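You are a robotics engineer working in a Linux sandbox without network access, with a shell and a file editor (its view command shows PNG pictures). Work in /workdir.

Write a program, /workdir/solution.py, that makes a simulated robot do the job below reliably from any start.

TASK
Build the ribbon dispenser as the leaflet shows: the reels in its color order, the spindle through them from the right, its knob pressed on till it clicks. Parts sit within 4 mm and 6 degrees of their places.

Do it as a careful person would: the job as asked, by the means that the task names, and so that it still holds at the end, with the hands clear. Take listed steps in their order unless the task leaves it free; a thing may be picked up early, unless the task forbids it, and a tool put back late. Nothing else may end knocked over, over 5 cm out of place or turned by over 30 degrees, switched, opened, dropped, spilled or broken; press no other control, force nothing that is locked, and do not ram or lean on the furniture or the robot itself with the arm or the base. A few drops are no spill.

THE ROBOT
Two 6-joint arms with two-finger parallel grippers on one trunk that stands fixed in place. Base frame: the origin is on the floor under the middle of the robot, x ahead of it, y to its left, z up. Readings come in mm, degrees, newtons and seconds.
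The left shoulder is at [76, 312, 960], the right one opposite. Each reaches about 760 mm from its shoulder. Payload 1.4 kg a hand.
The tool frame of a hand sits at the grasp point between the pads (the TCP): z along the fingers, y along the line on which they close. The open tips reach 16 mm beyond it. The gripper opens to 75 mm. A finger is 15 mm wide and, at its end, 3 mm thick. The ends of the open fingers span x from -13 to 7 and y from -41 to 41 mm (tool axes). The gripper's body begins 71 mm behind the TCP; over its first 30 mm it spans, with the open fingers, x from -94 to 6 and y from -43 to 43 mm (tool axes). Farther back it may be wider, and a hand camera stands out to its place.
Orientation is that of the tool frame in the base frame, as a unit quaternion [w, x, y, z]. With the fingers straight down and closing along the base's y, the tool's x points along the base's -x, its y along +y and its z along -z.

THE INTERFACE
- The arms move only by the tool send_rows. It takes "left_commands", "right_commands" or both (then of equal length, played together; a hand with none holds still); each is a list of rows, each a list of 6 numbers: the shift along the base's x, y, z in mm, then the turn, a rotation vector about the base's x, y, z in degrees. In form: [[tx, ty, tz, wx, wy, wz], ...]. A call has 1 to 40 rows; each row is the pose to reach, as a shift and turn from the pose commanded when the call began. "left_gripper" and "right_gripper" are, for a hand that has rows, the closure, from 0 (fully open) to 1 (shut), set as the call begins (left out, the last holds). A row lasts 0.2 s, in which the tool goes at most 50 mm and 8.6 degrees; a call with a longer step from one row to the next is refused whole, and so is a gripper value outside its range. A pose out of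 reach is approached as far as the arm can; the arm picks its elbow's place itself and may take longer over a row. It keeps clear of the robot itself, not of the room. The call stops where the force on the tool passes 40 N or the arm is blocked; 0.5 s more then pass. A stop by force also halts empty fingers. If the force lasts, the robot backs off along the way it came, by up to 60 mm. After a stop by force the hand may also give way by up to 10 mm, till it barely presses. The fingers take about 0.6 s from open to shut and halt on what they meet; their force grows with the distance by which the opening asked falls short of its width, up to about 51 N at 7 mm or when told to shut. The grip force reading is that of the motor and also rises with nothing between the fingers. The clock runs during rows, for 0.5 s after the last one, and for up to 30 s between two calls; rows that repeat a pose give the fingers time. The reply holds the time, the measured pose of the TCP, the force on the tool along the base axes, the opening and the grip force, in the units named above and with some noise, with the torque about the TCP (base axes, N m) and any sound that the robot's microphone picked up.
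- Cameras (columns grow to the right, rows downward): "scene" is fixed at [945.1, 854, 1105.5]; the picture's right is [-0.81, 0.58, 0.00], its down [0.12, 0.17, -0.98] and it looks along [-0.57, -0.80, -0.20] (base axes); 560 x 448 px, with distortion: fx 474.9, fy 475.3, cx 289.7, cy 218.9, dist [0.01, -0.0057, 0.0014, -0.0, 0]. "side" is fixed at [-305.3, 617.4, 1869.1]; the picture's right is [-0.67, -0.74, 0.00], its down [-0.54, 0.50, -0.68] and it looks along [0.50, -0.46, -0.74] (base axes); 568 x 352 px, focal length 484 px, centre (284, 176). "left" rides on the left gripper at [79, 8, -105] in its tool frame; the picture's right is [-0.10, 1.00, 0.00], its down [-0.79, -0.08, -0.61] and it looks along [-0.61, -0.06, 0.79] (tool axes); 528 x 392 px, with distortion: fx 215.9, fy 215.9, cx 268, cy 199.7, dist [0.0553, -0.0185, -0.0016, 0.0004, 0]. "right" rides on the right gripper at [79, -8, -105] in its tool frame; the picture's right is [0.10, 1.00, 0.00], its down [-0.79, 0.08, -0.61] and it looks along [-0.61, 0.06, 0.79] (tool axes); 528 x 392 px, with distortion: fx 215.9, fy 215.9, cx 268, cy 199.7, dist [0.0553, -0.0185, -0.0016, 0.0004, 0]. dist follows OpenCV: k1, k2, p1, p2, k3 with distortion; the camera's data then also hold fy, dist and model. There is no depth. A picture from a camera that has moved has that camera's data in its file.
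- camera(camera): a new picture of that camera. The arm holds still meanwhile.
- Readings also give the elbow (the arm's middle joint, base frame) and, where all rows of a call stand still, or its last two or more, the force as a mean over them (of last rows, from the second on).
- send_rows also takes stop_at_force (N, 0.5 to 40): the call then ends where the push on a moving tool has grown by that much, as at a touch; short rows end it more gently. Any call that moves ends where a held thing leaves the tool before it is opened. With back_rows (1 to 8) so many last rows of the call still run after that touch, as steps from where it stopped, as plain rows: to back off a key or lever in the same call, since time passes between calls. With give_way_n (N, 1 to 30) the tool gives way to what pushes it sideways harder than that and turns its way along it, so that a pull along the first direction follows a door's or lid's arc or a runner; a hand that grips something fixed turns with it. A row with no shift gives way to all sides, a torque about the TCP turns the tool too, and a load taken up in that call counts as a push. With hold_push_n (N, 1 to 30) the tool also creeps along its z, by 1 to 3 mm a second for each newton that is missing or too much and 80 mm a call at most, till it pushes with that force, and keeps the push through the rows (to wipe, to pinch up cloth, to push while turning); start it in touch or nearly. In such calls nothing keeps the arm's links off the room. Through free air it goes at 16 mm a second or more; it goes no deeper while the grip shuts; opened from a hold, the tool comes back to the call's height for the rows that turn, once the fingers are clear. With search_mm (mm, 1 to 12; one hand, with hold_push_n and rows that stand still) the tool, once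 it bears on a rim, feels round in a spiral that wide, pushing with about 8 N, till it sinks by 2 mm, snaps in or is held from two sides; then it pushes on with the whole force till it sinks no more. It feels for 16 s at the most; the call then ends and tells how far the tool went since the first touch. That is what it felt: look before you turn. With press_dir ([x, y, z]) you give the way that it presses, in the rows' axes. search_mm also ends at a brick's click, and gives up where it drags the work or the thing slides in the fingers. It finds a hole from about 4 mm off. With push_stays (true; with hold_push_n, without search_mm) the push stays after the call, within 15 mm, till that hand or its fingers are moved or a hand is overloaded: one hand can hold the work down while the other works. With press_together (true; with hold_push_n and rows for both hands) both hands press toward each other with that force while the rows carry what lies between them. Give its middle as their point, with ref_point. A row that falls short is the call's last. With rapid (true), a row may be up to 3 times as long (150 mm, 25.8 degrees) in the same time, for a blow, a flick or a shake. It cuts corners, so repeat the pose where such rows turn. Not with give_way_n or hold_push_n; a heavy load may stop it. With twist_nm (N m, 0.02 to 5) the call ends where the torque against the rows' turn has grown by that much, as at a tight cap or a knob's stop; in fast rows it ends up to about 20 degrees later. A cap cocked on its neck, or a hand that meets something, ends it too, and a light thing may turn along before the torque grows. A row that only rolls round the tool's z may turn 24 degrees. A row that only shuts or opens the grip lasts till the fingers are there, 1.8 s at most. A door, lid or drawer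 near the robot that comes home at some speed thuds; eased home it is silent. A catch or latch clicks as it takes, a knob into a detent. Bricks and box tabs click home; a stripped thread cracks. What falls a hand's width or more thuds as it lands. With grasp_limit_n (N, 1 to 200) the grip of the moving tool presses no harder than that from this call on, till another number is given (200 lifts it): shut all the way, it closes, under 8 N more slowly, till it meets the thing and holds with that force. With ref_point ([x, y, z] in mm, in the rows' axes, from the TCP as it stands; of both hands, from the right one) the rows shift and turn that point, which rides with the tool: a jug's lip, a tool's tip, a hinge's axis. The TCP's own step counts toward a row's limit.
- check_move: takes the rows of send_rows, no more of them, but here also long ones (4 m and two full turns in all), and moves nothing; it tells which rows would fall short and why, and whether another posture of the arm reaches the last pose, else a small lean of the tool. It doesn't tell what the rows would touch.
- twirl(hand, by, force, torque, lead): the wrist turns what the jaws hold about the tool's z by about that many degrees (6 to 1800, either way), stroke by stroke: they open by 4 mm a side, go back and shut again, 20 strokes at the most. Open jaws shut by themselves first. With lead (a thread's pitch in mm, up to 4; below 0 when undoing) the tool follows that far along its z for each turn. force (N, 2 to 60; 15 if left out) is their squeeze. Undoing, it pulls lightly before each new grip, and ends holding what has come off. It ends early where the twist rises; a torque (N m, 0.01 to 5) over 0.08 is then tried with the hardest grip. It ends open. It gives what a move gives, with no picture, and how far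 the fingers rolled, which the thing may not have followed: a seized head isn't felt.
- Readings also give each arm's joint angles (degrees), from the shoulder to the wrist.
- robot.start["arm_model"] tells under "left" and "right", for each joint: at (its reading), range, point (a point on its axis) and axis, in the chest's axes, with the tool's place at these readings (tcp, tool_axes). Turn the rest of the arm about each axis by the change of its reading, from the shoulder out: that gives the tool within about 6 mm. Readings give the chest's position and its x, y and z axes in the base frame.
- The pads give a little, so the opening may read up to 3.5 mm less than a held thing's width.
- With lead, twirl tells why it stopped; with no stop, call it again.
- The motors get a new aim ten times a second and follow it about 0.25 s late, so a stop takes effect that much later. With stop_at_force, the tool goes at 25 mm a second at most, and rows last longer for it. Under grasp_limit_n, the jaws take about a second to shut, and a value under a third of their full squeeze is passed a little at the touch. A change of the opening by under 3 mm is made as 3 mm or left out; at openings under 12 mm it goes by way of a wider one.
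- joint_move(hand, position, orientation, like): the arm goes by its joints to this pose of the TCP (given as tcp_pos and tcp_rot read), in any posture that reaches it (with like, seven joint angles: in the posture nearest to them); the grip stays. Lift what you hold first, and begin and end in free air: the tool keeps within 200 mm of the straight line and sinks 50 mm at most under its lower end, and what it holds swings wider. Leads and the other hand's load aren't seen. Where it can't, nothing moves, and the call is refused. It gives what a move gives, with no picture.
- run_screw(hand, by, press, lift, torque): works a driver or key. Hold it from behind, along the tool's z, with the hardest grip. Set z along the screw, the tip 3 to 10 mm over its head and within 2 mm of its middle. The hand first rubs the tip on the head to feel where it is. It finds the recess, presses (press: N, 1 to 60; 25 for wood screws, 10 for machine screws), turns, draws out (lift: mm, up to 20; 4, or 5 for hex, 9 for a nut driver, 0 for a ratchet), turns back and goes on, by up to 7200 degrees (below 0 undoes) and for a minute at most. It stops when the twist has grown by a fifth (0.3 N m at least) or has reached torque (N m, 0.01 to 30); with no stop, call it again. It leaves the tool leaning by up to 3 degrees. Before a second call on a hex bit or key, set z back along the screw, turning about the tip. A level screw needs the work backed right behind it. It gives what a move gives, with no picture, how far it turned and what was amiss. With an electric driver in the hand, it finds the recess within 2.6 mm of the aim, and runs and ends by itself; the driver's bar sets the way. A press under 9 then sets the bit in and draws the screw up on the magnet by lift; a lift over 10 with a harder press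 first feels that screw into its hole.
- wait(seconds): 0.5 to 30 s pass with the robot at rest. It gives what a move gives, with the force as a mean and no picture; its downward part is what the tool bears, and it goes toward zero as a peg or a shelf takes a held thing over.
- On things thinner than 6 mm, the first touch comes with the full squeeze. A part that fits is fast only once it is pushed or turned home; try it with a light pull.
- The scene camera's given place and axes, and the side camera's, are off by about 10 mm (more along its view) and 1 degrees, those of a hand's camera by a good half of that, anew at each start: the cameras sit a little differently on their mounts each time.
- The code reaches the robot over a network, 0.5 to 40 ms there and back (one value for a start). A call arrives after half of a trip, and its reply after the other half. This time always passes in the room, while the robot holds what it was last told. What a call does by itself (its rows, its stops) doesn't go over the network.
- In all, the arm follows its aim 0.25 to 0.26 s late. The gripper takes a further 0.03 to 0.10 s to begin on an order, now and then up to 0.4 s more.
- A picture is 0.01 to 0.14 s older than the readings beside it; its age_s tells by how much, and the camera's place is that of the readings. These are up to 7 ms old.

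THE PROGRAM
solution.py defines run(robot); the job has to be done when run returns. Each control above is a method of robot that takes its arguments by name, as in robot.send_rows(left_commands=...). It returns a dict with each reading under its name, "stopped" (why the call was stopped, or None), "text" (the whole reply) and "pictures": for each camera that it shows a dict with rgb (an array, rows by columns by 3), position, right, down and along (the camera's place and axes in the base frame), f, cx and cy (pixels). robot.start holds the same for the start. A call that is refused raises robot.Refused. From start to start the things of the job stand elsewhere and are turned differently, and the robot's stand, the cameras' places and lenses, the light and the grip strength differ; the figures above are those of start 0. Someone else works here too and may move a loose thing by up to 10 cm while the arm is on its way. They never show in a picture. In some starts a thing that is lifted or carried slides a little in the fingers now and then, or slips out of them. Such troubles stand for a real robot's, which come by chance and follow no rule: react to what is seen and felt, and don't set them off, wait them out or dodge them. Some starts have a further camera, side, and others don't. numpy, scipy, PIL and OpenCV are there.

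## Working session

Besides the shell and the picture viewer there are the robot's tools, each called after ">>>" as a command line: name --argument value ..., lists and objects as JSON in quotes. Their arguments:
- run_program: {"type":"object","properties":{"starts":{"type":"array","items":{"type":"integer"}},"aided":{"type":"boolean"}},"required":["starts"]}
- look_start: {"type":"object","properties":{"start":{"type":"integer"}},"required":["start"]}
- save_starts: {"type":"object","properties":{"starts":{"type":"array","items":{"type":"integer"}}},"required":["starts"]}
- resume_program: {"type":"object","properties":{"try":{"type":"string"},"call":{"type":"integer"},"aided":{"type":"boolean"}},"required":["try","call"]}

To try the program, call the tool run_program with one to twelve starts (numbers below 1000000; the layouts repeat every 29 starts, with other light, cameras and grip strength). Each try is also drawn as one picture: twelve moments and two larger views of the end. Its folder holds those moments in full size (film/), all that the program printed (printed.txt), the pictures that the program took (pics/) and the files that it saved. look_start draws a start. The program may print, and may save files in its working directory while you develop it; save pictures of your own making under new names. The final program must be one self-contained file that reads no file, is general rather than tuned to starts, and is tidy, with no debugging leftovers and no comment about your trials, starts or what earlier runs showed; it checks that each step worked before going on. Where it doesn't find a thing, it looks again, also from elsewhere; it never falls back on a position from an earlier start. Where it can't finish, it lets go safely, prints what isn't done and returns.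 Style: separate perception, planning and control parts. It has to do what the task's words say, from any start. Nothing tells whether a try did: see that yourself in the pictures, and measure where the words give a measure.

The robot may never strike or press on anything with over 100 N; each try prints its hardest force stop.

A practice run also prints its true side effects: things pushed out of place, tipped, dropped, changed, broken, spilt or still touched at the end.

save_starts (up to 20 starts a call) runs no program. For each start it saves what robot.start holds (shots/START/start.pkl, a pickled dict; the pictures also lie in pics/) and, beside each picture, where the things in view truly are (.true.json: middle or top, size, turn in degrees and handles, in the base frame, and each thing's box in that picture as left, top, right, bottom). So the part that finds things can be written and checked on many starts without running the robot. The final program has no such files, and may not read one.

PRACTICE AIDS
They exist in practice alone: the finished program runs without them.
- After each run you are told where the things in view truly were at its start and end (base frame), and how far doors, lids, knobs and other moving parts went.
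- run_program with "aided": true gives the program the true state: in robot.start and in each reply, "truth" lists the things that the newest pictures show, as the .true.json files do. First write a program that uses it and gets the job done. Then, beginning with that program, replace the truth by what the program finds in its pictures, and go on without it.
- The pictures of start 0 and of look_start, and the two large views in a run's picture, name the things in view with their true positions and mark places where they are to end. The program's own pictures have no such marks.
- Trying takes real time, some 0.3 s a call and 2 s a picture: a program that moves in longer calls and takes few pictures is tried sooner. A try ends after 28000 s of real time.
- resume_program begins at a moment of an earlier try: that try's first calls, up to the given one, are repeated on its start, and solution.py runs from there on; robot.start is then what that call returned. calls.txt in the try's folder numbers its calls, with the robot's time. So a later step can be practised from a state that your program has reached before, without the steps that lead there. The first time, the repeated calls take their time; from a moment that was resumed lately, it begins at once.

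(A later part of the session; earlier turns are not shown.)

```bash
cd /workdir; cat src/h_planning.py src/n_moving.py src/o_scouting.py src/p_handling.py
```

```text
# ======================================================================================
# Planning: keeping clear, routes, viewpoints, and how each part gets to its seat
# ======================================================================================

# A shape to keep clear of, with an extra margin for what is not known about it.
Obstacle = namedtuple("Obstacle", "shape pose margin")

BENCH = [Obstacle(Shape([(corners, "grey")], skin_step=400), np.eye(4), margin) for corners, margin in (
    (box([-160, 160], [-420, 420], [-60, 0]), 0), (box([-215, 900], [-900, 900], [-90, TABLE_TOP]), 0),
    (box([0, 500], [460, 900], [TABLE_TOP, 90]), 5), (box([230, 600], [-900, -480], [TABLE_TOP, 15]), 0))] + [Obstacle(LEAFLET, np.eye(4), 3)]
TRUNK = Shape([(box([-200, 140], [-400, 400], [780, 860]), "grey")]
              + [(lathe((35, 860), (35, 1000), count=8) + [60, 300 * side, 0], "grey") for side in (1, -1)], skin_step=200)
FAR = 30.0


def aimed(place, yaw=0, tilt=0, roll=0):
    """A tool pose with the fingers down, tilted away from the robot, swung round by yaw and rolled about the fingers."""
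    return shifted(turn(EZ, yaw) @ turn(EY, -tilt) @ turn(EZ, roll) @ turn(EY, 180), place)


def backed(tool, distance):
    return tool @ pose(-distance * EZ)


def hand_bodies(tool, opening):
    """The shapes of a hand; what lies farther from the fingertips is less sure to be where it is meant to be."""
    return [Obstacle(shape, T, 0 if shape in FINGERS.values() else 6) for shape, T in hand_shapes(tool, opening)]


def arm_bodies(arm, q, opening, load=None, as_read=False):
    """The shapes of an arm at one set of joint angles or at many, with a part in its hand.

    as_read places them as the robot's own guard against its other arm does: by the readings, in its base frame.
    """
    frames = chain(arm.side, q) if as_read else arm.model.frames(q)
    tool = frames[..., 6, :, :]
    links = [Obstacle(WRIST_LINK, frames[..., 3, :, :], 6), Obstacle(FOREARM_LINK, frames[..., 2, :, :], 6)]
    return hand_bodies(tool, opening) + links + ([Obstacle(load.shape, tool @ load.in_hand, 0)] if load else [])


def clearance(bodies, obstacles):
    """For bodies that each have a stack of poses: how far they keep from the obstacles at each, up to about FAR."""
    count = len(bodies[0].pose)
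    gaps = np.full(count, FAR)
    middles = np.array([apply(body.pose, [body.shape.middle])[:, 0] for body in bodies])
    reach = np.array([body.shape.radius + body.margin for body in bodies])[:, None]
    for shape, T, margin in obstacles if count else ():
        back = inverse(T)
        least = shape.distance(apply(back, middles), 400.0) - reach - margin
        for k in np.flatnonzero((least < gaps).any(1)):
            rows = np.flatnonzero((least[k] < gaps) & (gaps > -4))
            if len(rows):
                margins = margin + bodies[k].margin
                distances = shape.distance(apply(back @ bodies[k].pose[rows], bodies[k].shape.cloud), FAR + margins)
                gaps[rows] = np.minimum(gaps[rows], distances.min(1) - margins)
    return gaps


def shortfall(value, least, wanted):
    """A cost that is nothing from the wanted value up, grows below it, and is endless under the least."""
    return np.where(value < least, np.inf, 3 * np.clip((wanted - value) / (wanted - least), 0, 1) ** 2)


class Planner:
    """Plans moves for the rig's arms among the things of the kit."""

    def __init__(self, rig, kit):
        self.rig, self.kit = rig, kit
        self.random = np.random.default_rng(0)

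    def obstacles(self, arm, *without):
        """What an arm has to keep clear of, but for the other arm and some parts. Seated reels give a little."""
        parts = [part for part in [self.kit.base] + self.kit.parts if part.lies is not None and not part.holder and part not in without]
        return ([Obstacle(part.shape, part.lies, -3 if part.seated and part in self.kit.reels else 0) for part in parts]
                + [Obstacle(shape, np.eye(4), 0) for shape in FIXTURES] + BENCH + [Obstacle(TRUNK, arm.model.stand, 14)])

    def other_arm(self, arm, margin=6, later=(), as_read=False):
        """The other arm's shapes as it stands, and at joint angles that it will have later."""
        other = self.rig.other(arm)
        return [body._replace(margin=body.margin + margin) for q in [other.q, *later]
                for body in arm_bodies(other, q, other.opening, None if as_read else other.load, as_read)]

    def gauge(self, arm, margin=6, later=()):
        """A function that gives the arm's clearance from everything for a stack of joint angles."""
        obstacles, guarded = self.obstacles(arm) + self.other_arm(arm, margin, later), self.other_arm(arm, margin, later, True)
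        near = origin(chain(-arm.side, self.rig.other(arm).q)[6])

        def gaps(q):
            result = clearance(arm_bodies(arm, q, arm.opening, arm.load), obstacles)
            rows = (norm(origin(chain(arm.side, q)[:, 6]) - near) > 90) & (result > -4)
            result[rows] = np.minimum(result[rows], clearance(arm_bodies(arm, q[rows], arm.opening, as_read=True), guarded))
            return result
        return gaps

    def rest(self, arm):
        """Joint angles at which an arm is out of the way."""
        return joints_for(arm.side, aimed([300, 380 * arm.side, 1020], 0, 15))[0]

    def _leg_is_clear(self, arm, start, end, gaps, ends):
        """Whether a straight line in joint space keeps clear; near the route's ends it needs no more room than they have."""
        tools = chain(arm.side, np.linspace(start, end, 5))[:, 6]
        count = int(max(norm(np.diff(origin(tools), axis=0)).sum() / 14, abs(end - start).max() / 4)) + 2
        q = np.linspace(start, end, count)
        places = origin(arm.model.frames(q)[:, 6])
        return (gaps(q) >= np.min([np.minimum(gap - 1 + 0.1 * norm(places - place), 16) for place, gap in ends], 0)).all()

    def route(self, arm, goal):
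        """Corners in joint space of a clear way to the goal, or None."""
        gaps, both = self.gauge(arm), np.array([arm.q, goal])
        tools = arm.model.frames(both)[:, 6]
        ends = list(zip(origin(tools), gaps(both)))
        if ends[1][1] < -2:
            return None

        def beside(k):
            poses = np.array([shifted(backed(tools[k], back), up * EZ) for back, up in ((0, 40), (40, 20), (0, 90), (60, 80), (30, 160))])
            return [[]] + [[q] for q in arm.model.joints_for(poses)[arm.model.room(poses) > 2]]

        middles = both.mean(0) + self.random.normal(size=(25, 6)) * [20, 20, 20, 30, 25, 40]
        middles = [[q] for q in np.vstack([self.rest(arm), middles]) if joint_room(q) > 5]
        ways = [first + middle + last + [goal] for first in beside(0) for last in beside(1) for middle in [[]] + middles]
        ways.sort(key=lambda way: abs(np.diff([arm.q] + way, axis=0) * [3, 3, 3, 1, 1, 0.5]).max(1).sum() + 15 * len(way))
        known, refused = {}, 0
        for way in ways:
            legs = [(a.tobytes() + b.tobytes(), a, b) for a, b in zip([arm.q] + way, way)]
            if all(known.get(key, True) for key, _, _ in legs) and len(known) < 250 and refused < 5:
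                for key, a, b in legs:
                    if key not in known:
                        known[key] = self._leg_is_clear(arm, a, b, gaps, ends)
                    if not known[key]:
                        break
                else:
                    if arm.may_swing(way):
                        return way
                    refused += 1
        return None

    def viewpoints(self, arm, points, hiding, later, beside=(), downward=40, along=np.zeros(3)):
        """Joint angles, best first, from which an arm's camera sees these points near and from another side than the eyes beside.

        later are joint angles that the other arm will need; along is a direction whose measure hardly matters.
        """
        middle, across = points.mean(0), np.eye(3) - 0.8 * np.outer(along, along)
        size = norm(points - middle).max()
        azimuth, height, distance = np.radians(np.mgrid[0:360:15, 15:80:12, 0:4].reshape(3, -1))
        distance = max(185, 2.2 * size) + np.degrees(distance) * 58
        outward = np.c_[np.cos(azimuth) * np.cos(height), np.sin(azimuth) * np.cos(height), np.sin(height)]
        eyes = middle + outward * distance[:, None]
        offs = np.array([turn(EZ, roll) @ turn(EY, aside) @ turn(EX, -off) for roll in (0, -35, 35) for aside in (0, -18, 18) for off in (17, 26)])
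        tools = pose(eyes, frame(-outward, EZ))[:, None] @ offs @ inverse(arm.model.mount)
        room = arm.model.room(tools)
        cost = shortfall(room, 4, 12) / 6 + np.log(distance / 185)[:, None] * 2 + ((np.degrees(height) - downward) / 35)[:, None] ** 2
        cost += np.linspace(0, 0.2, len(offs))
        gaps = self.gauge(arm, 20, later)
        for shape, T, margin in self.obstacles(arm) + self.other_arm(arm, 20, later):
            cost[shape.distance(apply(inverse(T), eyes), 100.0) < 45 + margin] = np.inf
        for k in np.flatnonzero(np.isfinite(cost).any(1)):
            hidden = np.zeros(len(points), bool)
            for shape, T in hiding:
                hidden |= shape.hides(apply(inverse(T), eyes[k]), apply(inverse(T), points), 2)
            alike = max([1 - np.sin(np.radians(angle_between(across @ outward[k], across @ (eye - middle)))) for eye in beside], default=0)
            cost[k] += 4 * hidden.mean() + 2.5 * alike + 0.1 * np.argsort(np.argsort(cost[k]))
        order = np.argsort(cost, axis=None)[:min(np.isfinite(cost).sum(), 2400)]
        for first in range(0, len(order), 60):
            q = arm.model.joints_for(tools.reshape(-1, 4, 4)[order[first:first + 60]])
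            yield from q[gaps(q) > 14]
class Mover:
    """Moves the arms through free air."""

    def __init__(self, planner):
        self.planner, self.rig = planner, planner.rig

    def travel(self, arm, q, alone=True):
        """Takes an arm to these joint angles; alone, the other arm is parked first if it is in the way."""
        other = self.rig.other(arm)
        if alone and clearance(arm_bodies(arm, q[None], arm.opening, arm.load), self.planner.other_arm(arm, 50))[0] < FAR:
            self.park(other)
        way = self.planner.route(arm, q)
        if way is None and alone:
            self.park(other)
            way = self.planner.route(arm, q)
        if way is None:
            raise Setback(f"no clear way is found for the {arm.name} arm")
        arm.swing(way)

    def park(self, arm):
        rest = self.planner.rest(arm)
        if abs(arm.q - rest).max() > 3:
            self.travel(arm, rest, alone=False)

    def to_view(self, arm, points, hiding, later=(), **wishes):
        """Takes an arm to where its camera sees these points well, while the other stays; tells whether it got there."""
        for q in itertools.islice(self.planner.viewpoints(arm, points, hiding, later, **wishes), 8):
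            way = self.planner.route(arm, q)
            if way is not None and (not len(later) or arm.may_swing(way, later)):
                arm.swing(way)
                return True
        return False

    def open_hand(self, arm, widest):
        """Opens the fingers as far toward the widest as there is room."""
        openings = np.arange(arm.opening + 5, max(widest, arm.opening + 5) + 1, 2.0)
        obstacles = self.planner.obstacles(arm, arm.load) + self.planner.other_arm(arm, 0)
        gaps = clearance(hand_bodies(np.array([arm.tool()] * len(openings)), openings)[:2], obstacles)
        arm.relax()
        arm.grip(openings[max(np.sum(np.minimum.accumulate(gaps) > 3) - 1, 0)])

    def draw_back(self, arm, distance=STAND_OFF):
        """Takes the tool away from what it is near, along the clearest of a few straight lines."""
        tool = arm.tool()
        ways = unit([-tool[:3, 2], EZ - 2 * tool[:3, 2], EZ - tool[:3, 2] / 2, EZ, arm.side * EY, -EX])
        obstacles = self.planner.obstacles(arm) + self.planner.other_arm(arm, 0)
        costs = 0.3 * np.arange(len(ways))
        for k, way in enumerate(ways):
            tools = shifted(tool, np.outer(np.linspace(0.15, 1, 6) * distance, way))
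            gaps = clearance(arm_bodies(arm, arm.model.joints_for(tools), arm.opening, arm.load), obstacles)
            costs[k] += np.maximum(4 - gaps, 0).mean() + 100 * (arm.model.room(tools).min() < min(0.5, arm.model.room(tool) - 0.3))
        arm.line(shifted(tool, distance * ways[np.argmin(costs)]), free=False)
class Scout:
    """Carries the cameras to where they find the board and the parts."""

    # Tool poses of the first look round: x, y, z, yaw, tilt and roll for the left arm, mirrored for the right.
    SURVEY = ((340, 280, 1000, 0, 15, 0), (400, 300, 960, 10, 30, 25), (400, 200, 930, -15, 35, 0), (420, 130, 920, -40, 35, 0),
              (430, 150, 920, 0, 45, 0), (430, 230, 930, -20, 10, -40), (430, 260, 930, -20, 10, 45), (400, 300, 930, -60, 30, 0),
              (400, 380, 960, 0, 20, 0))
    # Places on the board that a search goes round.
    PLACES = np.array([(x, y, 0) for x in (-120, 20, 150) for y in (-380, -240, -90, 90, 240, 360)], float)

    def __init__(self, mover, watch):
        self.mover, self.watch, self.planner = mover, watch, mover.planner
        self.rig, self.kit = watch.rig, watch.kit

    def survey(self):
        """Finds the board, and in the same pictures the parts; what these don't show well is looked for from elsewhere."""
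        for arm in self.rig.arms:
            arm.jump(self.planner.rest(arm))
        sights = []
        for arm in self.rig.arms:
            sights.append([])
            for x, y, z, yaw, tilt, roll in self.SURVEY:
                arm.swing([joints_for(arm.side, aimed([x, y * arm.side, z], yaw * arm.side, tilt, roll * arm.side))[0]])
                sights[-1].append(self.rig.sight(arm))
            arm.swing([self.planner.rest(arm)])
        self.watch.calibrate(sights)
        pictures = [sight.picture for own in sights for sight in own]
        kit = self.kit
        missing = [part for part in [kit.base, kit.rail] + kit.posts + kit.reels + [kit.spindle, kit.knob] if not self.watch.search(part, pictures)]
        for part in missing:
            with suppress(GiveUp, Setback):
                self.find(part)
        kit.knob.doubtful = kit.rail.doubtful = True
        if all(post.lies is not None for post in kit.posts):
            kit.posts[0].lies, kit.posts[1].lies = sorted((post.lies for post in kit.posts), key=lambda T: T[1, 3])

    def pictures_of(self, points, count, *without):
        """Close pictures of some points from unlike sides, by whichever free arm is nearer."""
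        pictures = []
        free = sorted((arm for arm in self.rig.arms if not arm.load), key=lambda arm: norm(apply(arm.model.stand, [60, 300 * arm.side, 960]) - points.mean(0)))
        for _ in range(count):
            for arm in free:
                if not self.rig.other(arm).load:
                    with suppress(Setback):
                        self.mover.park(self.rig.other(arm))
                if self.mover.to_view(arm, points, self.kit.things(*without), beside=[origin(p.pose) for p in pictures], downward=55):
                    pictures.append(self.watch.look(arm))
                    break
        return pictures

    def inspect(self, part):
        """Looks at a part closely from two sides, and finds it anew in those pictures."""
        pictures = self.pictures_of(apply(part.lies, part.shape.sketch), 2, part)
        if pictures and part is not self.kit.base and self.kit.guided(part) and self.watch.follow(part, pictures) is Seen.THERE:
            return True
        return bool(pictures) and self.watch.search(part, pictures, close=True)

    def review(self):
        """Looks the dispenser over; a part that is not seen in its seat, nor at a closer look, no longer counts as seated."""
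        kit = self.kit
        pictures = self.pictures_of(apply(kit.base.lies, FRAME.sketch), 2, kit.base, *kit.parts)
        self.watch.follow(kit.base, pictures)
        for part in [part for part in kit.parts if part.seated]:
            if self.watch.follow(part, pictures) is Seen.GONE or not kit.in_seat(part):
                part.seated = self.inspect(part) and kit.in_seat(part)
                part.doubtful = not part.seated

    def inspect_held(self, part):
        """Looks at a held part with the other hand's camera; tells whether it is found in the fingers."""
        arm = part.holder
        other, pictures = self.rig.other(arm), [self.watch.look(arm)]
        hiding = self.kit.things(part) + [body[:2] for body in arm_bodies(arm, arm.q, arm.opening)]
        for _ in range(2):
            if self.mover.to_view(other, apply(part.pose, part.shape.sketch), hiding, beside=[origin(p.pose) for p in pictures], downward=30):
                pictures.append(self.watch.look(other))
        return self.watch.follow(part, pictures) is Seen.THERE

    def find(self, part, last_seen=None):
        """Looks for a part round where it was last seen, then all over the board."""
        start = np.zeros(3) if last_seen is None else origin(last_seen) * [1, 1, 0]
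        places = self.PLACES[np.argsort(norm(self.PLACES - start))]
        pictures = []
        for place in ([] if last_seen is None else [start]) + list(places):
            part.lies = None
            pictures = pictures[-3:] + self.pictures_of(place + circle(70, 10, 8), 1, part)
            if pictures and self.watch.search(part, pictures) and self.inspect(part):
                return
        part.lies = None
        raise GiveUp(f"the {part.name} is not found")
class Handler:
    """Takes parts, passes them from hand to hand and lays them down."""

    def __init__(self, mover, watch):
        self.mover, self.watch, self.planner = mover, watch, mover.planner
        self.rig, self.kit = watch.rig, watch.kit

    def _see(self, part, arm, tool):
        """Checks in a new picture that the part is where a pose of the tool, given in the part's frame, was planned for."""
        planned, pictures = part.pose, [self.watch.look(arm)]
        if self.watch.follow(part, pictures) is Seen.GONE:
            if part.holder and not pictures[0].located:
                raise Setback(f"the {part.name} is not seen in the other hand")
            if not part.holder and not part.seated and not self.watch.search(part, pictures):
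                part.doubtful = True
                raise Setback(f"the {part.name} is not where it was")
        if not part.holder:
            part.lies = part.kind.nearest(part.lies, planned)
        change = difference(part.pose @ tool, planned @ tool)
        if norm(change[:3]) > 9 or norm(change[3:]) > 12:
            part.doubtful = not part.holder
            raise Setback(f"the {part.name} is {norm(change[:3]):.0f} mm and {norm(change[3:]):.0f} degrees from where it was")

    def grasp(self, part, arm, grasp, alone=True):
        """Closes a hand on a part, where it lies or as the other hand holds it."""
        if abs(arm.opening - open_width(grasp)) > 3:
            arm.grip(open_width(grasp))
        self.mover.travel(arm, arm.model.joints_for(backed(part.pose @ grasp.tool, STAND_OFF)), alone)
        self._see(part, arm, grasp.tool)
        arm.line(part.pose @ grasp.tool)
        self._see(part, arm, grasp.tool)
        tool = part.pose @ grasp.tool
        arm.settle(tool, [(0, 0, 8)], tolerances(tool, (1.8, 1.5, 1.5), (2.5, 3, 2.5)), 4)
        T = part.pose
        arm.grip(0, part.kind.squeeze)
        if not -4.5 < arm.opening - grasp.width < 3:
            part.doubtful = not part.holder
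            raise Setback(f"the fingers stand {arm.opening:.0f} mm apart on the {part.name}")
        if part.holder:
            self.let_go(part)
        arm.load, part.holder, part.grasp, part.seated = part, arm, grasp, False
        part.in_hand = squared(inverse(arm.tool()) @ T, grasp)

    def let_go(self, part):
        arm = part.holder
        self.mover.open_hand(arm, open_width(part.grasp, 16))
        part.lies, part.holder, arm.load = part.pose, None, None
        self.mover.draw_back(arm)

    def measure_hold(self, part):
        if self.watch.follow(part, [self.watch.look(part.holder)]) is Seen.GONE:
            part.doubtful = True
            raise Setback(f"the {part.name} is not seen in the hand")

    def pick(self, part, hold, way_out):
        self.grasp(part, hold.arm, hold.grasp)
        hold.arm.line(shifted(hold.arm.tool(), way_out), free=False)
        self.measure_hold(part)

    def hand_over(self, part, taker, station):
        giver = part.holder
        self.mover.travel(giver, giver.model.joints_for(station @ inverse(part.in_hand)))
        self.measure_hold(part)
        self.grasp(part, taker.arm, taker.grasp, alone=False)
        self.measure_hold(part)

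    def lay_down(self, part, station):
        arm = part.holder
        self.mover.travel(arm, arm.model.joints_for(shifted(station, LIFT * EZ) @ inverse(part.in_hand)))
        self.watch.follow(part, [self.watch.look(arm)])
        arm.line(shifted(station, 0.5 * EZ) @ inverse(part.in_hand), free=False)
        self.let_go(part)
        part.doubtful = self.watch.follow(part, [self.watch.look(arm)]) is not Seen.THERE

    def rake(self, part):
        """Draws a part that no grasp reaches nearer with the shut fingertips."""
        stroke, arm, start, end = Raking(self.planner, part).plan()
        arm.grip(0, 10)
        self.mover.travel(arm, arm.model.joints_for(shifted(start, LIFT * EZ)))
        self._see(part, arm, inverse(part.lies) @ start)
        arm.line(start)
        arm.settle(start, [(0, 0, 16)], tolerances(np.eye(4), (2.5, 2.5, 1.2), (3, 3, 3)), 3)
        part.lies, part.doubtful = stroke.after, True
        arm.line(end, step=5, free=False)
        arm.line(shifted(arm.tool(), 1.5 * LIFT * EZ - 8 * stroke.way), free=False)

    def put_aside(self, part):
        """Lays a part on the mat, if it is held."""
        if part.holder:
            transfer = Transfer(self.planner, part)
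            self.lay_down(part, transfer.spot_aside(transfer.present_hold()))
            part.doubtful = True
```

```bash
cd /workdir; cat src/q_seating.py src/r_building.py src/g_watch.py
```

```text
class Seater:
    """Puts a held part into its seat, watched by both hand cameras."""

    HOVER = 5.0
    PRESS_FORCES = (3, 6, 9, 12, 15, 18, 22, 26, 30, 34)

    def __init__(self, handler):
        self.handler, self.mover, self.watch, self.planner = handler, handler.mover, handler.watch, handler.planner
        self.rig, self.kit = handler.rig, handler.kit

    def short(self, part):
        return self.kit.progress(part)[0]

    def goal(self, part, short, aside=np.zeros(3)):
        """The tool's pose with the part on its way in, so far short of home and with its tips so far aside."""
        way_in = self.kit.way_in(part)
        T = shifted(part.kind.nearest(self.kit.home(part), part.pose), -short * way_in)
        if part is self.kit.spindle:
            T = nudged(T, np.r_[0 * aside, np.degrees(np.cross(way_in, aside)) / norm(part.kind.tips[0])])
        else:
            T = shifted(T, aside)
        return T @ inverse(part.in_hand)

    def measure(self, eyes, *things, earlier=()):
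        """Brings the base, and some other things, up to date from new pictures; tells whether they all show."""
        pictures, shown = [*earlier] + [self.watch.look(arm) for arm in eyes], True
        for thing in (self.kit.base, *things):
            seen = self.watch.follow(thing, pictures)
            if seen is Seen.GONE:
                thing.doubtful = True
                raise Setback(f"the {thing.name} is not seen where it should be")
            shown &= seen is Seen.THERE
        return shown

    def view(self, part, beside, points=None):
        """Takes the free hand's camera to where it sees a held part's tips from another side than the eye beside does."""
        arm, kind = part.holder, part.kind
        if points is None:
            near_tips = part.shape.skin[norm(part.shape.skin[:, None] - kind.tips).min(1) < 100]
            points = apply(self.goal(part, kind.entry + 8) @ part.in_hand, np.vstack([near_tips[::1 + len(near_tips) // 20], kind.tips.repeat(6, 0)]))
        hiding = self.kit.things(part) + [body[:2] for body in arm_bodies(arm, arm.q, arm.opening)]
        later = np.array([self.goal(part, short) for short in (kind.entry / 2, -10)] + [backed(self.goal(part, 0), STAND_OFF)])
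        later = arm.model.joints_for(np.concatenate([later, shifted(later, -12 * arm.side * EY)]))
        return self.mover.to_view(self.rig.other(arm), points, hiding, later, beside=[origin(beside.tool() @ beside.model.mount)],
                                  downward=35, along=self.kit.way_in(part))

    def measure_in_depth(self, part, eyes):
        """Measures a held part with the free hand's camera in two places, since one alone can't tell how far off it is."""
        earlier = [self.watch.look(arm) for arm in eyes[1:]]
        moved = bool(earlier) and self.view(part, eyes[1])
        self.measure(eyes if moved else eyes[:1], part, earlier=earlier)

    def come_near(self, part):
        """Carries the part to before its seat, and the other hand's camera to where it sees both. Gives the arms that look."""
        arm, kind = part.holder, part.kind
        tool, _ = Transfer(self.planner, part).seat_for()
        self.mover.travel(arm, arm.model.joints_for(shifted(tool, -self.kit.way_in(part) * (kind.entry + kind.lead))))
        for points in (None, apply(self.kit.base.lies, FRAME.sketch)):
            eyes = [arm] + [self.rig.other(arm)] * self.view(part, arm, points)
            if self.measure(eyes, part):
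                break
        if not np.isfinite(Transfer(self.planner, part).seat_for()[1]):
            raise Setback(f"the {part.name} can't be seated as it is held")
        return eyes

    def aim(self, part, mouth, aside):
        """Brings the part to where a stroke of one joint takes it into a mouth; gives that stroke for each mm."""
        arm, kind, way_in = part.holder, part.kind, self.kit.way_in(part)
        stroke, slant = arm.stroke_for(apply(part.pose, kind.tips).mean(0), way_in)
        target = shifted(self.goal(part, mouth, aside), -self.HOVER * slant)
        metric = tolerances(self.kit.base.lies, *kind.aim)
        metric[:3, :3] = metric[:3, :3] @ (np.eye(3) + np.outer(way_in - slant, way_in))
        if norm(difference(target, arm.tool()) * [1, 1, 1, 2, 2, 2]) > 8:
            arm.line(target, free=mouth == kind.entry)
        arm.settle(target, apply(part.in_hand, kind.tips), metric, 10)
        return stroke

    def enter(self, part, eyes, mouth, depth=4):
        """Finds the way into a mouth; where the part lands on its rim it is drawn back and aimed anew, a little to one side."""
        kind = part.kind
        for tries, aside in enumerate([np.zeros(3), *spiral(kind.way_in, 7) * np.outer(np.linspace(1.1, 2.4, 7), kind.aim[0])]):
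            self.aim(part, mouth, aside)
            if mouth != kind.entry:
                self.measure(eyes)
            elif tries or part not in self.kit.reels:
                self.measure_in_depth(part, eyes)
            else:
                self.measure(eyes, part)
            if self.thrust(part, eyes, mouth, aside, depth):
                return
            part.holder.line(self.goal(part, mouth + self.HOVER), free=False)
        raise Setback(f"the {part.name} does not find its way in")

    def thrust(self, part, eyes, mouth, aside, depth):
        """One try at a mouth; tells whether the part went in that deep. A part that is caught in it but sticks is pushed harder.

        The loose base gives way to the spindle's level push, so there only pictures tell.
        """
        arm, stroke = part.holder, self.aim(part, mouth, aside)
        inside = arm.q + stroke * (self.short(part) - mouth + 1.5)
        onward = arm.straight(arm.model.frames(inside, arm.way)[6], self.goal(part, mouth - 9), 4)
        arm.follow([*eased(arm.q, inside, 4), inside, *onward], free=False)
        if part is self.kit.spindle:
            if not self.measure(eyes):
                raise Setback("no picture shows whether the spindle goes in")
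        elif self.short(part) > mouth - depth and self.kit.progress(part)[1] < 3:
            arm.line(self.goal(part, mouth - 20), step=4, free=False)
        return self.short(part) < mouth - depth

    def push_home(self, part):
        for beyond in (1, 4, 8):
            part.holder.line(self.goal(part, -beyond), step=4, free=False)
            if self.short(part) < 1.5:
                break

    def back_up(self, arm):
        """Takes hold of the spindle's head, so that the knob has something to be pressed against."""
        spindle = self.kit.spindle
        self.handler.grasp(spindle, arm, Transfer(self.planner, spindle).hold_in_seat(arm), alone=False)
        spindle.seated = True
        arm.relax()

    def press(self, knob):
        """Presses knob and spindle together, harder and harder, until the knob clicks."""
        way = self.kit.way_in(knob)
        pushes = {knob.holder: way, self.kit.spindle.holder: -way}
        starts = {arm: (arm.q, arm.bend(push, origin(arm.load.pose)), origin(arm.load.pose)) for arm, push in pushes.items()}
        last = 0
        for force in self.PRESS_FORCES:
            ramp = np.linspace(last, force, 4)[[1, 2, 3, 3]]
            self.rig.send({arm: [arm.leading(q, np.clip(2 * bend, -1, 1)) + f * bend for f in ramp] for arm, (q, bend, _) in starts.items()})
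            last, knob.seated = force, self.rig.clicked
            if self.rig.clicked or max(norm(origin(arm.load.pose) - place) for arm, (_, _, place) in starts.items()) > 15:
                break
        self.rig.send({arm: np.linspace(arm.command, arm.resting(arm.q), 5)[1:] for arm in starts})
        if not self.rig.clicked:
            raise Setback("the knob does not click")

    def seat(self, part):
        eyes = self.come_near(part)
        if part is self.kit.knob:
            self.measure_in_depth(part, eyes)
            self.back_up(self.rig.other(part.holder))
            self.rig.clicked = False
            self.enter(part, eyes[:1], part.kind.entry, 6)
            self.press(part)
            for held in (self.kit.spindle, part):
                self.handler.let_go(held)
                held.lies = held.kind.nearest(self.kit.home(held), held.lies)
        else:
            for mouth in part.kind.mouths:
                self.enter(part, eyes, mouth)
            self.push_home(part)
            self.handler.let_go(part)
        self.check(part, eyes)

    def check(self, part, eyes):
        """Notes the part as seated if new pictures show it so, else as in need of a closer look."""
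        pictures = [self.watch.look(arm) for arm in eyes]
        self.watch.follow(self.kit.base, pictures)
        seen = self.watch.follow(part, pictures)
        part.seated = part.seated or seen is Seen.THERE and self.kit.in_seat(part)
        part.doubtful = not part.seated
class Builder:
    """Goes through the leaflet's steps."""

    ATTEMPTS = 8

    def __init__(self, robot):
        self.rig, self.kit = Rig(robot), Kit()
        self.planner, self.watch = Planner(self.rig, self.kit), Watch(self.rig, self.kit)
        self.mover = Mover(self.planner)
        self.scout, self.handler = Scout(self.mover, self.watch), Handler(self.mover, self.watch)
        self.seater = Seater(self.handler)

    def bring(self, part):
        """Takes the part, changes the hold until one suits its seat, and seats it."""
        for changes in range(6):
            self.refresh(part)
            if part.seated:
                return
            transfer = Transfer(self.planner, part)
            try:
                hold, change = transfer.plan(changes)
            except OutOfReach:
                self.handler.rake(part)
                continue
            if not part.holder:
                self.handler.pick(part, hold, transfer.way_out())
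            if change is None:
                self.seater.seat(part)
            elif change.in_air:
                self.handler.hand_over(part, change.taker, change.station)
            else:
                self.handler.lay_down(part, change.station)
        if not part.seated:
            raise Setback(f"the {part.name} comes no nearer its seat")

    def recover(self):
        """After a setback: notes what the hands still hold, and takes them into free air."""
        kit = self.kit
        for arm in self.rig.arms:
            part = arm.load
            if part and arm.opening < part.grasp.width - 4.5:
                part.lies, part.doubtful, part.holder, arm.load = part.pose, True, None, None
            elif part and part.seated:
                self.handler.let_go(part)
            elif part and kit.guided(part):
                arm.line(shifted(arm.tool(), Transfer(self.planner, part).way_out()), free=False)
            if not arm.load and arm.opening < 70:
                self.mover.open_hand(arm, arm.opening + 30)
            if self.planner.gauge(arm)(arm.q[None])[0] < 8:
                self.mover.draw_back(arm)

    def refresh(self, part):
        """Makes sure of where the base and the part are."""
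        if part.holder and part.doubtful and not self.scout.inspect_held(part):
            self.handler.put_aside(part)
        for thing in (self.kit.base, part):
            if not thing.holder and (thing.lies is None or thing.doubtful and not self.scout.inspect(thing)):
                self.scout.find(thing, thing.lies)
            thing.doubtful = False
        part.seated |= not part.holder and self.kit.in_seat(part) and (part is not self.kit.knob or self.rig.clicked)

    def fit(self, part):
        for attempt in range(self.ATTEMPTS):
            try:
                if attempt:
                    self.recover()
                return self.bring(part)
            except Setback as setback:
                print(f"{part.name}: {setback}")
        raise GiveUp(f"the {part.name} is not fitted")

    def build(self):
        """Posts and reels are looked over once more before the spindle locks them in, and everything at the end."""
        kit = self.kit
        self.scout.survey()
        for part in kit.posts + kit.reels:
            self.fit(part)
        self.scout.review()
        for part in kit.parts:
            self.fit(part)
        self.scout.review()

    def withdraw(self):
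        """Lays down whatever is still held and takes both hands clear."""
        steps = [self.recover] + [partial(self.handler.put_aside, part) for part in self.kit.parts]
        for step in steps + [partial(self.mover.travel, arm, self.planner.rest(arm)) for arm in self.rig.arms]:
            try:
                step()
            except Setback as setback:
                print(f"while withdrawing: {setback}")


def run(robot):
    builder = Builder(robot)
    try:
        builder.build()
    except (GiveUp, Setback) as reason:
        print(f"Giving up: {reason}.")
    builder.withdraw()
    missing = [part.name for part in builder.kit.parts if not part.seated]
    print(f"Not done: {', '.join(missing)}." if missing else "The ribbon dispenser is built.")
class Seen(Enum):
    THERE = "about where it was"
    HIDDEN = "too little in view to tell"
    GONE = "not where it was"


class Watch:
    """Takes pictures, and keeps what is known of the arms and of the kit in step with them."""

    def __init__(self, rig, kit):
        self.rig, self.kit = rig, kit

    def calibrate(self, sights):
        """Finds the board and each arm's errors from the first sights, a list for each arm."""
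        models = [arm.model for arm in self.rig.arms]
        costs = [model.calibrate(own) for model, own in zip(models, sights)]
        if min(len(model.samples) for model in models) < 3:
            raise GiveUp("the mat's grid is not found")
        for model, own, shift in zip(models, sights, agree_on_squares(models, costs)):
            model.shift_board(shift)
            for q, way, picture in own:
                picture.pose = shifted(picture.pose, shift) if picture.located else model.camera(q, way)
                picture.hands = hand_shapes(picture.pose @ inverse(model.mount), 75, False)

    def look(self, arm):
        sight = self.rig.sight(arm)
        picture, other = sight.picture, self.rig.other(arm)
        locate(picture, arm.model.camera(sight.q, sight.way))
        if picture.located:
            arm.model.learn(sight)
        picture.hands = hand_shapes(arm.tool(), arm.opening, False) + [body[:2] for body in arm_bodies(other, other.q, other.opening)]
        return picture

    def search(self, part, pictures, close=False):
        """Looks for a part that no hand holds anywhere in the pictures; tells whether it is found."""
        T = Search(part.kind, pictures, self.kit.things(part)).best(part.lies, close)
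        if T is not None:
            self.kit.put(part, T if part.lies is None or part is not self.kit.base else part.kind.nearest(T, part.lies))
        return T is not None

    def _lying(self, part, kind, pictures, others):
        """The likeliest fit of a part that no hand holds, near where it was."""
        kit, T = self.kit, part.lies
        found = findings(kind, T, pictures, others)
        if part is not kit.base:
            found.append(Finding(kind, T, pictures, others, unmoved(kind), 0.1 if len(pictures) > 1 else 0.2))
            found += seat_findings(kind, T, kit.home(part), kit.way_in(part), pictures, others) if kit.guided(part) else []
        if not most_likely(found).sure or part is kit.base and most_likely(found).support < 0.6:
            found += [finding for step in (EX, -EX, EY, -EY) for finding in findings(kind, shifted(T, 6 * step), pictures, others)]
        return most_likely(found)

    def follow(self, part, pictures):
        """Brings a part's pose up to date, in the hand if it is held. The base is seen together with its posts once they stand."""
        kit, T = self.kit, part.pose
        framed = part is kit.base and all(post.seated for post in kit.posts)
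        kind, others = (FRAME_KIND, kit.things(part, *kit.posts)) if framed else (part.kind, kit.things(part))
        if not shows_enough(kind.shape, agreement(kind.shape, T, pictures, others)[1]):
            return Seen.HIDDEN
        best = held_finding(part, pictures, others) if part.holder else self._lying(part, kind, pictures, others)
        if not best.sure:
            return Seen.GONE
        if part.holder:
            part.in_hand = inverse(part.holder.tool()) @ kind.nearest(best.pose, T)
        else:
            kit.put(part, kind.nearest(best.pose, T))
        return Seen.THERE
```

```bash
cd /workdir; cat src/c_tkit.py src/b_kinematics.py; grep -n "def held_finding" -A32 src/g_search.py
```

```text
# ======================================================================================
# The kit, as the leaflet shows it. Round parts have z along their axis; the others have
# the axes that they end up with. Seats are given in the frame of the dispenser's base.
# ======================================================================================

SLOT_Y, PLATE_TOP, AXLE_HEIGHT, RAIL_HEIGHT, POCKET_PITCH = 82.0, 21.5, 53.5, 99.5, 28.0
HEAD_Y, KNOB_Y = -99.0, 99.0
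REELS_FROM_LEFT = ("red", "yellow", "blue", "pink", "green")
ACROSS = turn(EX, -90)


def reel_shape(colour):
    def paint(points):
        radius = norm(points[:, :2])
        return np.where((abs(points[:, 2]) < 9.4) | (abs(radius - 19) < 5), colour, "grey")

    rings = [(circle(radius, 11 * s), s * EZ) for s in (1, -1) for radius in (8, 14, 24)]
    flanges = [(lathe((28, 9.5 * s), (28, 11 * s), count=48), "grey") for s in (1, -1)]
    return Shape([(lathe((26.8, -9.5), (26.8, 9.5), count=48), colour)] + flanges, rings, paint=paint)


BASE = Shape([(box([-40, 40], [-105, 105], [0, PLATE_TOP]), "wood"), (box([-32, 32], [-71.5, 71.5], [PLATE_TOP, 41.5]), "wood")],
             [(rectangle([-15.5, 15.5], [y - 6, y + 6], PLATE_TOP), EZ) for y in (SLOT_Y, -SLOT_Y)], skin_step=10)
POST = Shape([(np.vstack([box([-25.5, 25.5], [-6, 6], [-32, 22.5]), box([-17, 17], [-6, 6], [40])]), "wood"),
              (box([-15, 15], [-5.5, 5.5], [-48, -32]), "wood"), (lathe((4, 40), (4, 48), (2.5, 52), count=16), "wood")],
             [(apply(ACROSS, circle(4.5, 6, 16)), EY), (apply(ACROSS, circle(5, -6, 16)), -EY)])
POST_SEATS = [pose([0, y, AXLE_HEIGHT]) for y in (-SLOT_Y, SLOT_Y)]
FRAME = Shape([(corners, "wood") for corners in BASE.pieces + [apply(T, POST.pieces[k]) for T in POST_SEATS for k in (0, 2)]],
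              [(apply(T, line), normal) for T in POST_SEATS for line, normal in POST.marks], skin_step=8)
RAIL = Shape([(box([-15, 15], [-100, 100], [-6, 6]), "wood")],
             [(circle(4.5, 6 * s, 16) + y * EY, s * EZ) for s in (1, -1) for y in (SLOT_Y, -SLOT_Y)])
KNOB = Shape([(lathe((12, -10), (12, 8), (10, 10)), "brown")], [(circle(4, -10, 12), -EZ)], skin_step=4)
SPINDLE = Shape([(lathe((10, -10), (12, -8), (12, 10)), "brown"), (lathe((4, 10), (4, 193), (2.5, 198.5), count=16), "grey")], skin_step=4)


def blocks(corners, places, colour="wood"):
    return Shape([(corners + [x, y, 0], colour) for x, y in places], skin_step=20)


# What is fixed to the board: the holders of the posts, and the rests of the spindle and of the rail.
FIXTURES = [blocks(box([-22, 22], [-12, 12], [0, 15.5]), [(90, 200), (90, 280)]),
            blocks(box([-13, 13], [-6, 6], [0, 14]), [(-105.5, 40), (-105.5, -60)]),
            blocks(box([-22, 22], [-5, 5], [0, 8]), [(110, -240), (110, -340)])]
SPINDLE_ON_RESTS = shifted(ACROSS, [-105.5, -99.3, 16])
TABLE_TOP, TABLE_FRONT = -9.0, -190.0

# The room in which the leaflet stands, leaning back behind the mat.
LEAFLET = Shape([(np.vstack([box([198, 420], [-275, 275], [TABLE_TOP]), box([290, 420], [-275, 275], [270])]), "grey")], skin_step=200)

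# A grasp is a pose of the tool in the part's frame. final tells whether it is fit for seating the part.
Grasp = namedtuple("Grasp", "tool width final cost")


def pinches(centres, closing, first, angles, depths, width, final):
    """Grasps that close along one axis and come from several angles round it.

    centres are pairs of a point and its cost; depths are pairs of how far the fingertips pass that point and its cost.
    """
    grasps = []
    for (centre, far), angle, (depth, shallow), sign in itertools.product(centres, angles, depths, (1, -1)):
        axes = frame(apply(turn(closing, angle), first), sign * closing)
        grasps.append(Grasp(pose(centre - axes @ [0, 0, 16 - depth], axes), width, final, far + shallow))
    return grasps


def squared(in_hand, grasp):
    """A part's pose in the hand once the pads have centred it and lie on it."""
    closing, middle = grasp.tool[:3, 1], origin(grasp.tool)
    centre = apply(in_hand, middle)
    return pose(centre * [1, 0, 1], turn_onto(in_hand[:3, :3] @ closing, EY) @ in_hand[:3, :3]) @ pose(-middle)


class Kind:
    """What one sort of part is like.

    symmetries: its turns that change nothing. rests: the poses in which it lies or stands on a level top.
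    way_in: the direction, in the base's frame, in which it goes home; mouths: how far short of home it can be caught on a rim;
    tips: its points that have to find their way; aim: by how many mm and degrees they may miss.
    """

    def __init__(self, shape, colour, symmetries, rests, grasps=(), squeeze=200, way_in=-EZ, mouths=(0,), lead=25, tips=(), aim=None):
        self.shape, self.colour, self.symmetries, self.squeeze = shape, COLOURS.index(colour), symmetries, squeeze
        self.rests = np.array([shifted(T, -EZ * apply(T, shape.corners)[:, 2].min()) for T in rests])
        self.grasps, self.way_in, self.mouths, self.entry, self.lead = list(grasps), way_in, mouths, mouths[0], lead
        self.tips, self.aim = np.array(tips, float), aim
        self.round = len(symmetries) > 4

    def nearest(self, T, other):
        """Of the poses that look like T, the one turned least from the other."""
        if self.round:
            axes = np.array([T[:3, :3] @ flip[:3, 2] for flip in self.symmetries])
            axis = axes[np.argmax(axes @ other[:3, 2])]
            return pose(origin(T), turn_onto(other[:3, 2], axis) @ other[:3, :3])
        alike = T @ self.symmetries
        return alike[np.argmin(norm(difference(alike, other)[:, 3:]))]


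UPRIGHT, ROUND = np.eye(4), turn(EZ, np.arange(0, 360, 15.0))
FULL_CIRCLE = np.arange(-180, 180, 15.0)

BASE_KIND, FRAME_KIND = (Kind(shape, "wood", turn(EZ, np.array([0, 180.0])), [UPRIGHT]) for shape in (BASE, FRAME))
POST_KIND = Kind(
    POST, "wood", UPRIGHT[None], [UPRIGHT, turn(EX, 90), turn(EX, -90)],
    pinches([(18 * EZ, 0), (28 * EZ, 0.8)], EY, -EZ, np.arange(-90, 91, 10), [(18, 0)], 12, True)
    + pinches([(5 * EZ, 0.5)], EX, -EZ, FULL_CIRCLE, [(12, 0), (2.5, 1)], 52, False),
    mouths=(16,), tips=[(-13, 0, -48), (13, 0, -48)], aim=((0.45, 0.4, 3.5), (2.5, 2.5, 3)))
REEL_KINDS = {colour: Kind(
    reel_shape(colour), colour, np.concatenate([ROUND, ROUND @ turn(EX, 180)]), [UPRIGHT, turn(EX, 90)],
    pinches([(0 * EZ, 0.3)], EY, -EZ, (0, 15, 30, 45, 55, 90), [(7, 0)], 56, False)
    + pinches([(21 * EX, 0)], EZ, -EX, [0], [(6, 0)], 22, True)[:1],
    squeeze=22, mouths=(19,), lead=45, tips=[(0, 0, 0)], aim=((1.5, 0.7, 3.5), (1.5, 20, 1.5))) for colour in REELS_FROM_LEFT}
SPINDLE_KIND = Kind(
    SPINDLE, "brown", ROUND, [turn(EX, 92.4)],
    pinches([(-2 * EZ, 0)], EY, EZ, np.arange(0, 121, 15), [(8, 0)], 24, True),
    way_in=EY, mouths=(187.5, 23.5), lead=18, tips=[(0, 0, 198.5)], aim=((0.9, 3.5, 0.9), (0.8, 20, 0.8)))
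KNOB_KIND = Kind(
    KNOB, "brown", ROUND, [UPRIGHT, turn(EX, 90), turn(EX, 180)],
    pinches([(0 * EZ, 0)], EY, -EZ, np.arange(0, 181, 15), [(6, 0), (3, 0.6)], 24, True)
    + pinches([(0 * EZ, 0.5)], EZ, EX, [0], [(7, 0)], 20, False),
    way_in=-EY, mouths=(11,), lead=20, tips=[(0, 0, -10)], aim=((0.6, 3.5, 0.6), (2.5, 20, 2.5)))
RAIL_KIND = Kind(
    RAIL, "wood", turn(EZ, np.array([0, 180.0])), [UPRIGHT],
    pinches([(y * EY, (y / 70) ** 2) for y in (0, 30, 60, 85)], EX, -EZ, np.arange(-80, 81, 10), [(4, 0), (1.5, 0.5), (-1, 1.5)], 30, True)
    + pinches([(y * EY, 1 + (y / 70) ** 2) for y in (0, 45)], EZ, EX, FULL_CIRCLE, [(4, 0)], 12, True),
    mouths=(12,), tips=[(0, SLOT_Y, -6), (0, -SLOT_Y, -6)], aim=((0.9, 0.8, 3.5), (1.2, 2.5, 20)))


class Part:
    """A part of the kit: its seat, where it is over the board if that is known, and which arm holds it how."""

    def __init__(self, name, kind, seat=None):
        self.name, self.kind, self.shape, self.seat = name, kind, kind.shape, seat
        self.lies, self.seated, self.doubtful = None, False, False
        self.holder = self.in_hand = self.grasp = None

    @property
    def pose(self):
        return self.holder.tool() @ self.in_hand if self.holder else self.lies


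class Kit:
    """The base, and the other parts in the leaflet's order."""

    def __init__(self):
        self.base = Part("base", BASE_KIND)
        self.posts = [Part(f"{name} post", POST_KIND, seat) for name, seat in zip(("right", "left"), POST_SEATS)]
        self.reels = [Part(f"{colour} reel", REEL_KINDS[colour], shifted(ACROSS, [0, (2 - k) * POCKET_PITCH, AXLE_HEIGHT]))
                      for k, colour in enumerate(REELS_FROM_LEFT)]
        self.spindle = Part("spindle", SPINDLE_KIND, shifted(ACROSS, [0, HEAD_Y, AXLE_HEIGHT]))
        self.knob = Part("knob", KNOB_KIND, shifted(ACROSS, [0, KNOB_Y, AXLE_HEIGHT]))
        self.rail = Part("top rail", RAIL_KIND, pose(RAIL_HEIGHT * EZ))
        self.parts = self.posts + self.reels + [self.spindle, self.knob, self.rail]

    def home(self, part):
        return self.base.lies @ part.seat

    def way_in(self, part):
        return self.base.lies[:3, :3] @ part.kind.way_in

    def progress(self, part):
        """How far a part is short of home along its way in, how far its tips are beside that way, and how far it is turned."""
        home = part.kind.nearest(self.home(part), part.pose)
        miss = apply(home, part.kind.tips) - apply(part.pose, part.kind.tips)
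        return (miss @ self.way_in(part)).mean(), norm(np.cross(miss, self.way_in(part))).max(), norm(difference(home, part.pose)[3:])

    def guided(self, part):
        """Whether a part is some way into its seat."""
        short, aside, turned = self.progress(part)
        return -5 < short < part.kind.entry and aside < 6 and turned < 12

    def in_seat(self, part):
        short, aside, turned = self.progress(part)
        return abs(short) < 2.5 and aside < 3 and turned < 5

    def put(self, part, T):
        """Notes where a part lies. What is seated in the base goes with it."""
        if part is self.base and part.lies is not None:
            for other in self.parts:
                if other.seated and not other.holder:
                    other.lies = T @ inverse(part.lies) @ other.lies
        part.lies = T

    def things(self, *without):
        """The shapes and poses of all that is known to be there, but for some parts."""
        parts = [part for part in [self.base] + self.parts if part not in without and part.pose is not None]
        return [(part.shape, part.pose) for part in parts] + [(shape, np.eye(4)) for shape in FIXTURES]
# ======================================================================================
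# The arms' nominal kinematics, in the robot's base frame. side is 1 for left, -1 for right.
# ======================================================================================

SIDES = {"left": 1, "right": -1}
JOINT_RANGE = np.array([[-148, -88, 2, -88, 2, -118], [173, 118, 175, 88, 178, 118]], float)
UPPER_ARM, FOREARM, WRIST = 264.0, np.array([245.0, 0, 60]), 74.0
WRIST_TO_TOOL = pose([-44, 0, -166.3], np.diag([-1.0, 1, -1]))
LINK_MASSES = ((1.4, (0, 0, 132)), (1.0, (122, 0, 50)), (0.45, (0, 0, -55)), (0.4, (0, 0, -10)), (0.7, (-5, 0, -70)))


def joint_axes(side):
    return np.array([-side * EZ, EY, EY, EY, side * EX, side * EZ])


def chain(side, q):
    """The frames of the six joints and, last, of the tool."""
    offsets = ((60, 300 * side, 960), (20, 0, 0), (0, 0, UPPER_ARM), FOREARM, (0, 0, -WRIST), (0, 0, 0))
    angles = np.asarray(q, float) - [0, 0, 90, 90, 90, 0]
    frames = [np.eye(4)]
    for k, axis in enumerate(joint_axes(side)):
        frames.append(frames[-1] @ shifted(turn(axis, angles[..., k]), offsets[k]))
    return np.stack(frames[1:] + [frames[-1] @ WRIST_TO_TOOL], -3)


def joint_lines(side, frames):
    """A point on each joint's axis, and its direction."""
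    return origin(frames[..., :6, :, :]), (frames[..., :6, :3, :3] @ joint_axes(side)[:, :, None])[..., 0]


def joints_for(side, tool):
    """The joint angles for tool poses, and by how many degrees they stay within the arm's range and reach."""
    wrist = tool @ inverse(WRIST_TO_TOOL)
    place = origin(wrist) - [60, 300 * side, 960]
    swing = np.degrees(np.arctan2(place[..., 1], place[..., 0]))
    R = turn(EZ, -swing) @ wrist
    pitch = np.arctan2(R[..., 0, 2], R[..., 2, 2])
    lean = -np.degrees(np.arcsin(np.clip(R[..., 1, 2], -1, 1)))
    R = turn(EX, -lean) @ turn(EY, -np.degrees(pitch)) @ R
    roll = np.degrees(np.arctan2(R[..., 1, 0], R[..., 0, 0]))
    out, up = norm(place[..., :2]) - 20 + WRIST * np.sin(pitch), place[..., 2] + WRIST * np.cos(pitch)
    forearm = norm(FOREARM)
    cosine = (out ** 2 + up ** 2 - UPPER_ARM ** 2 - forearm ** 2) / (2 * UPPER_ARM * forearm)
    bend = np.arccos(np.clip(cosine, -1, 1))
    shoulder = np.degrees(np.arctan2(out, up) - np.arctan2(forearm * np.sin(bend), UPPER_ARM + forearm * np.cos(bend)))
    elbow = np.degrees(bend + np.arctan2(FOREARM[2], FOREARM[0]))
    q = np.stack([-side * swing, shoulder, elbow, np.degrees(pitch) + 180 - shoulder - elbow, 90 + side * lean, side * roll], -1)
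    return q, joint_room(q) - 100 * np.maximum(abs(cosine) - 1, 0)


def joint_room(q):
    """Degrees to the nearest end of a joint's range; a nearly straight elbow counts as one."""
    return np.minimum(np.minimum(q - JOINT_RANGE[0], JOINT_RANGE[1] - q).min(-1), (q[..., 2] - 26) / 2)


def weight_torques(side, q):
    """What the arm's own weight puts on each joint, in N m."""
    frames = chain(side, q)
    points, axes = joint_lines(side, frames)
    torques = np.zeros(np.shape(q))
    for link, (mass, middle) in enumerate(LINK_MASSES, 1):
        lever = apply(frames[..., link, :, :], [middle]) - points
        torques += (np.cross(lever, [0, 0, -9.81e-3 * mass]) * axes).sum(-1) * (np.arange(6) <= link)
    return torques


def read_joints(name, reply):
    """The joint angles of a reply, sharpened by its reading of the tool's pose."""
    q = np.delete(np.array(reply[name + "_joint angles"], float), 2)
    frames = chain(SIDES[name], q)
    read = pose(reply[name + "_tcp_pos"], Rotation.from_quat(np.roll(reply[name + "_tcp_rot"], -1)).as_matrix())
    weights = np.repeat([10.0, 20.0], 3)
    J = twist(*joint_lines(SIDES[name], frames), origin(frames[6])).T * weights[:, None]
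    return q + np.linalg.solve(J.T @ J + 625 * np.eye(6), J.T @ (weights * difference(read, frames[6])))


183:def held_finding(part, pictures, others):
184-    """The likeliest fit of a held part: as it was, slid or turned between the pads, or askew. One picture alone is easily misread."""
185-    kind, tool = part.kind, part.holder.tool()
186-    slid, lead = stiffness([4, 0.7, 4, 0.6, 8, 0.6], tool), 0.03 if len(pictures) > 1 else max(0.2, 8 / kind.shape.radius)
187-    best = most_likely([Finding(kind, part.pose, pictures, others, unmoved(kind, tool, [1, 0.7, 1, 0.6, 1, 0.6]), 0.07 + lead),
188-                        Finding(kind, tool @ squared(part.in_hand, part.grasp), pictures, others, slid),
189-                        Finding(kind, part.pose, pictures, others, stiffness([4, 1.5, 4, 3, 8, 3], tool), -0.15)])
190-    slides = [pose(step * axis) for axis in (EX, EZ) for step in (-4, 4)] + [turn(EY, angle * 50 / max(kind.shape.radius, 50)) for angle in (-7, 7)]
191-    for _ in range(4):
192-        starts = tool @ np.array(slides) @ inverse(tool) @ best.pose
193-        other = most_likely([Finding(kind, start, pictures, others, slid, blurs=(2, 1.2, 0.7)) for start in starts])
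194-        if other.worth < best.worth + lead * best.sure:
195-            break
196-        best = other
197-    return best
198-
199-
200-def hole_contrast(T, pictures, others, depth, radius):
201-    """How much darker the middle of a face across a part's z is than a ring round it; None if no picture shows it."""
202-    normal = T[:3, 2] * np.sign(depth)
203-    middle, ring = (apply(T, circle(r, depth, 8)) for r in (1.2, radius))
204-    contrasts = []
205-    for picture in pictures:
206-        if unit(origin(picture.pose) - middle[0]) @ normal > 0.35 and in_sight(picture, middle + 3 * normal, others).all():
207-            dark, light = (np.median(picture.sample(picture.smooth, picture.project(points)[None]).mean(2)) + 5 for points in (middle, ring))
208-            contrasts.append(np.log(light / dark))
209-    return np.median(contrasts) if contrasts else None
210-
211-
212-def facing(kind, T, pictures, others):
213-    """Of two poses with nearly the same outline, the right one: by the knob's hole, and as the posts stand in their holders."""
214-    if kind is KNOB_KIND:
215-        pictures = nearest_pictures(pictures, KNOB, T, others)
```

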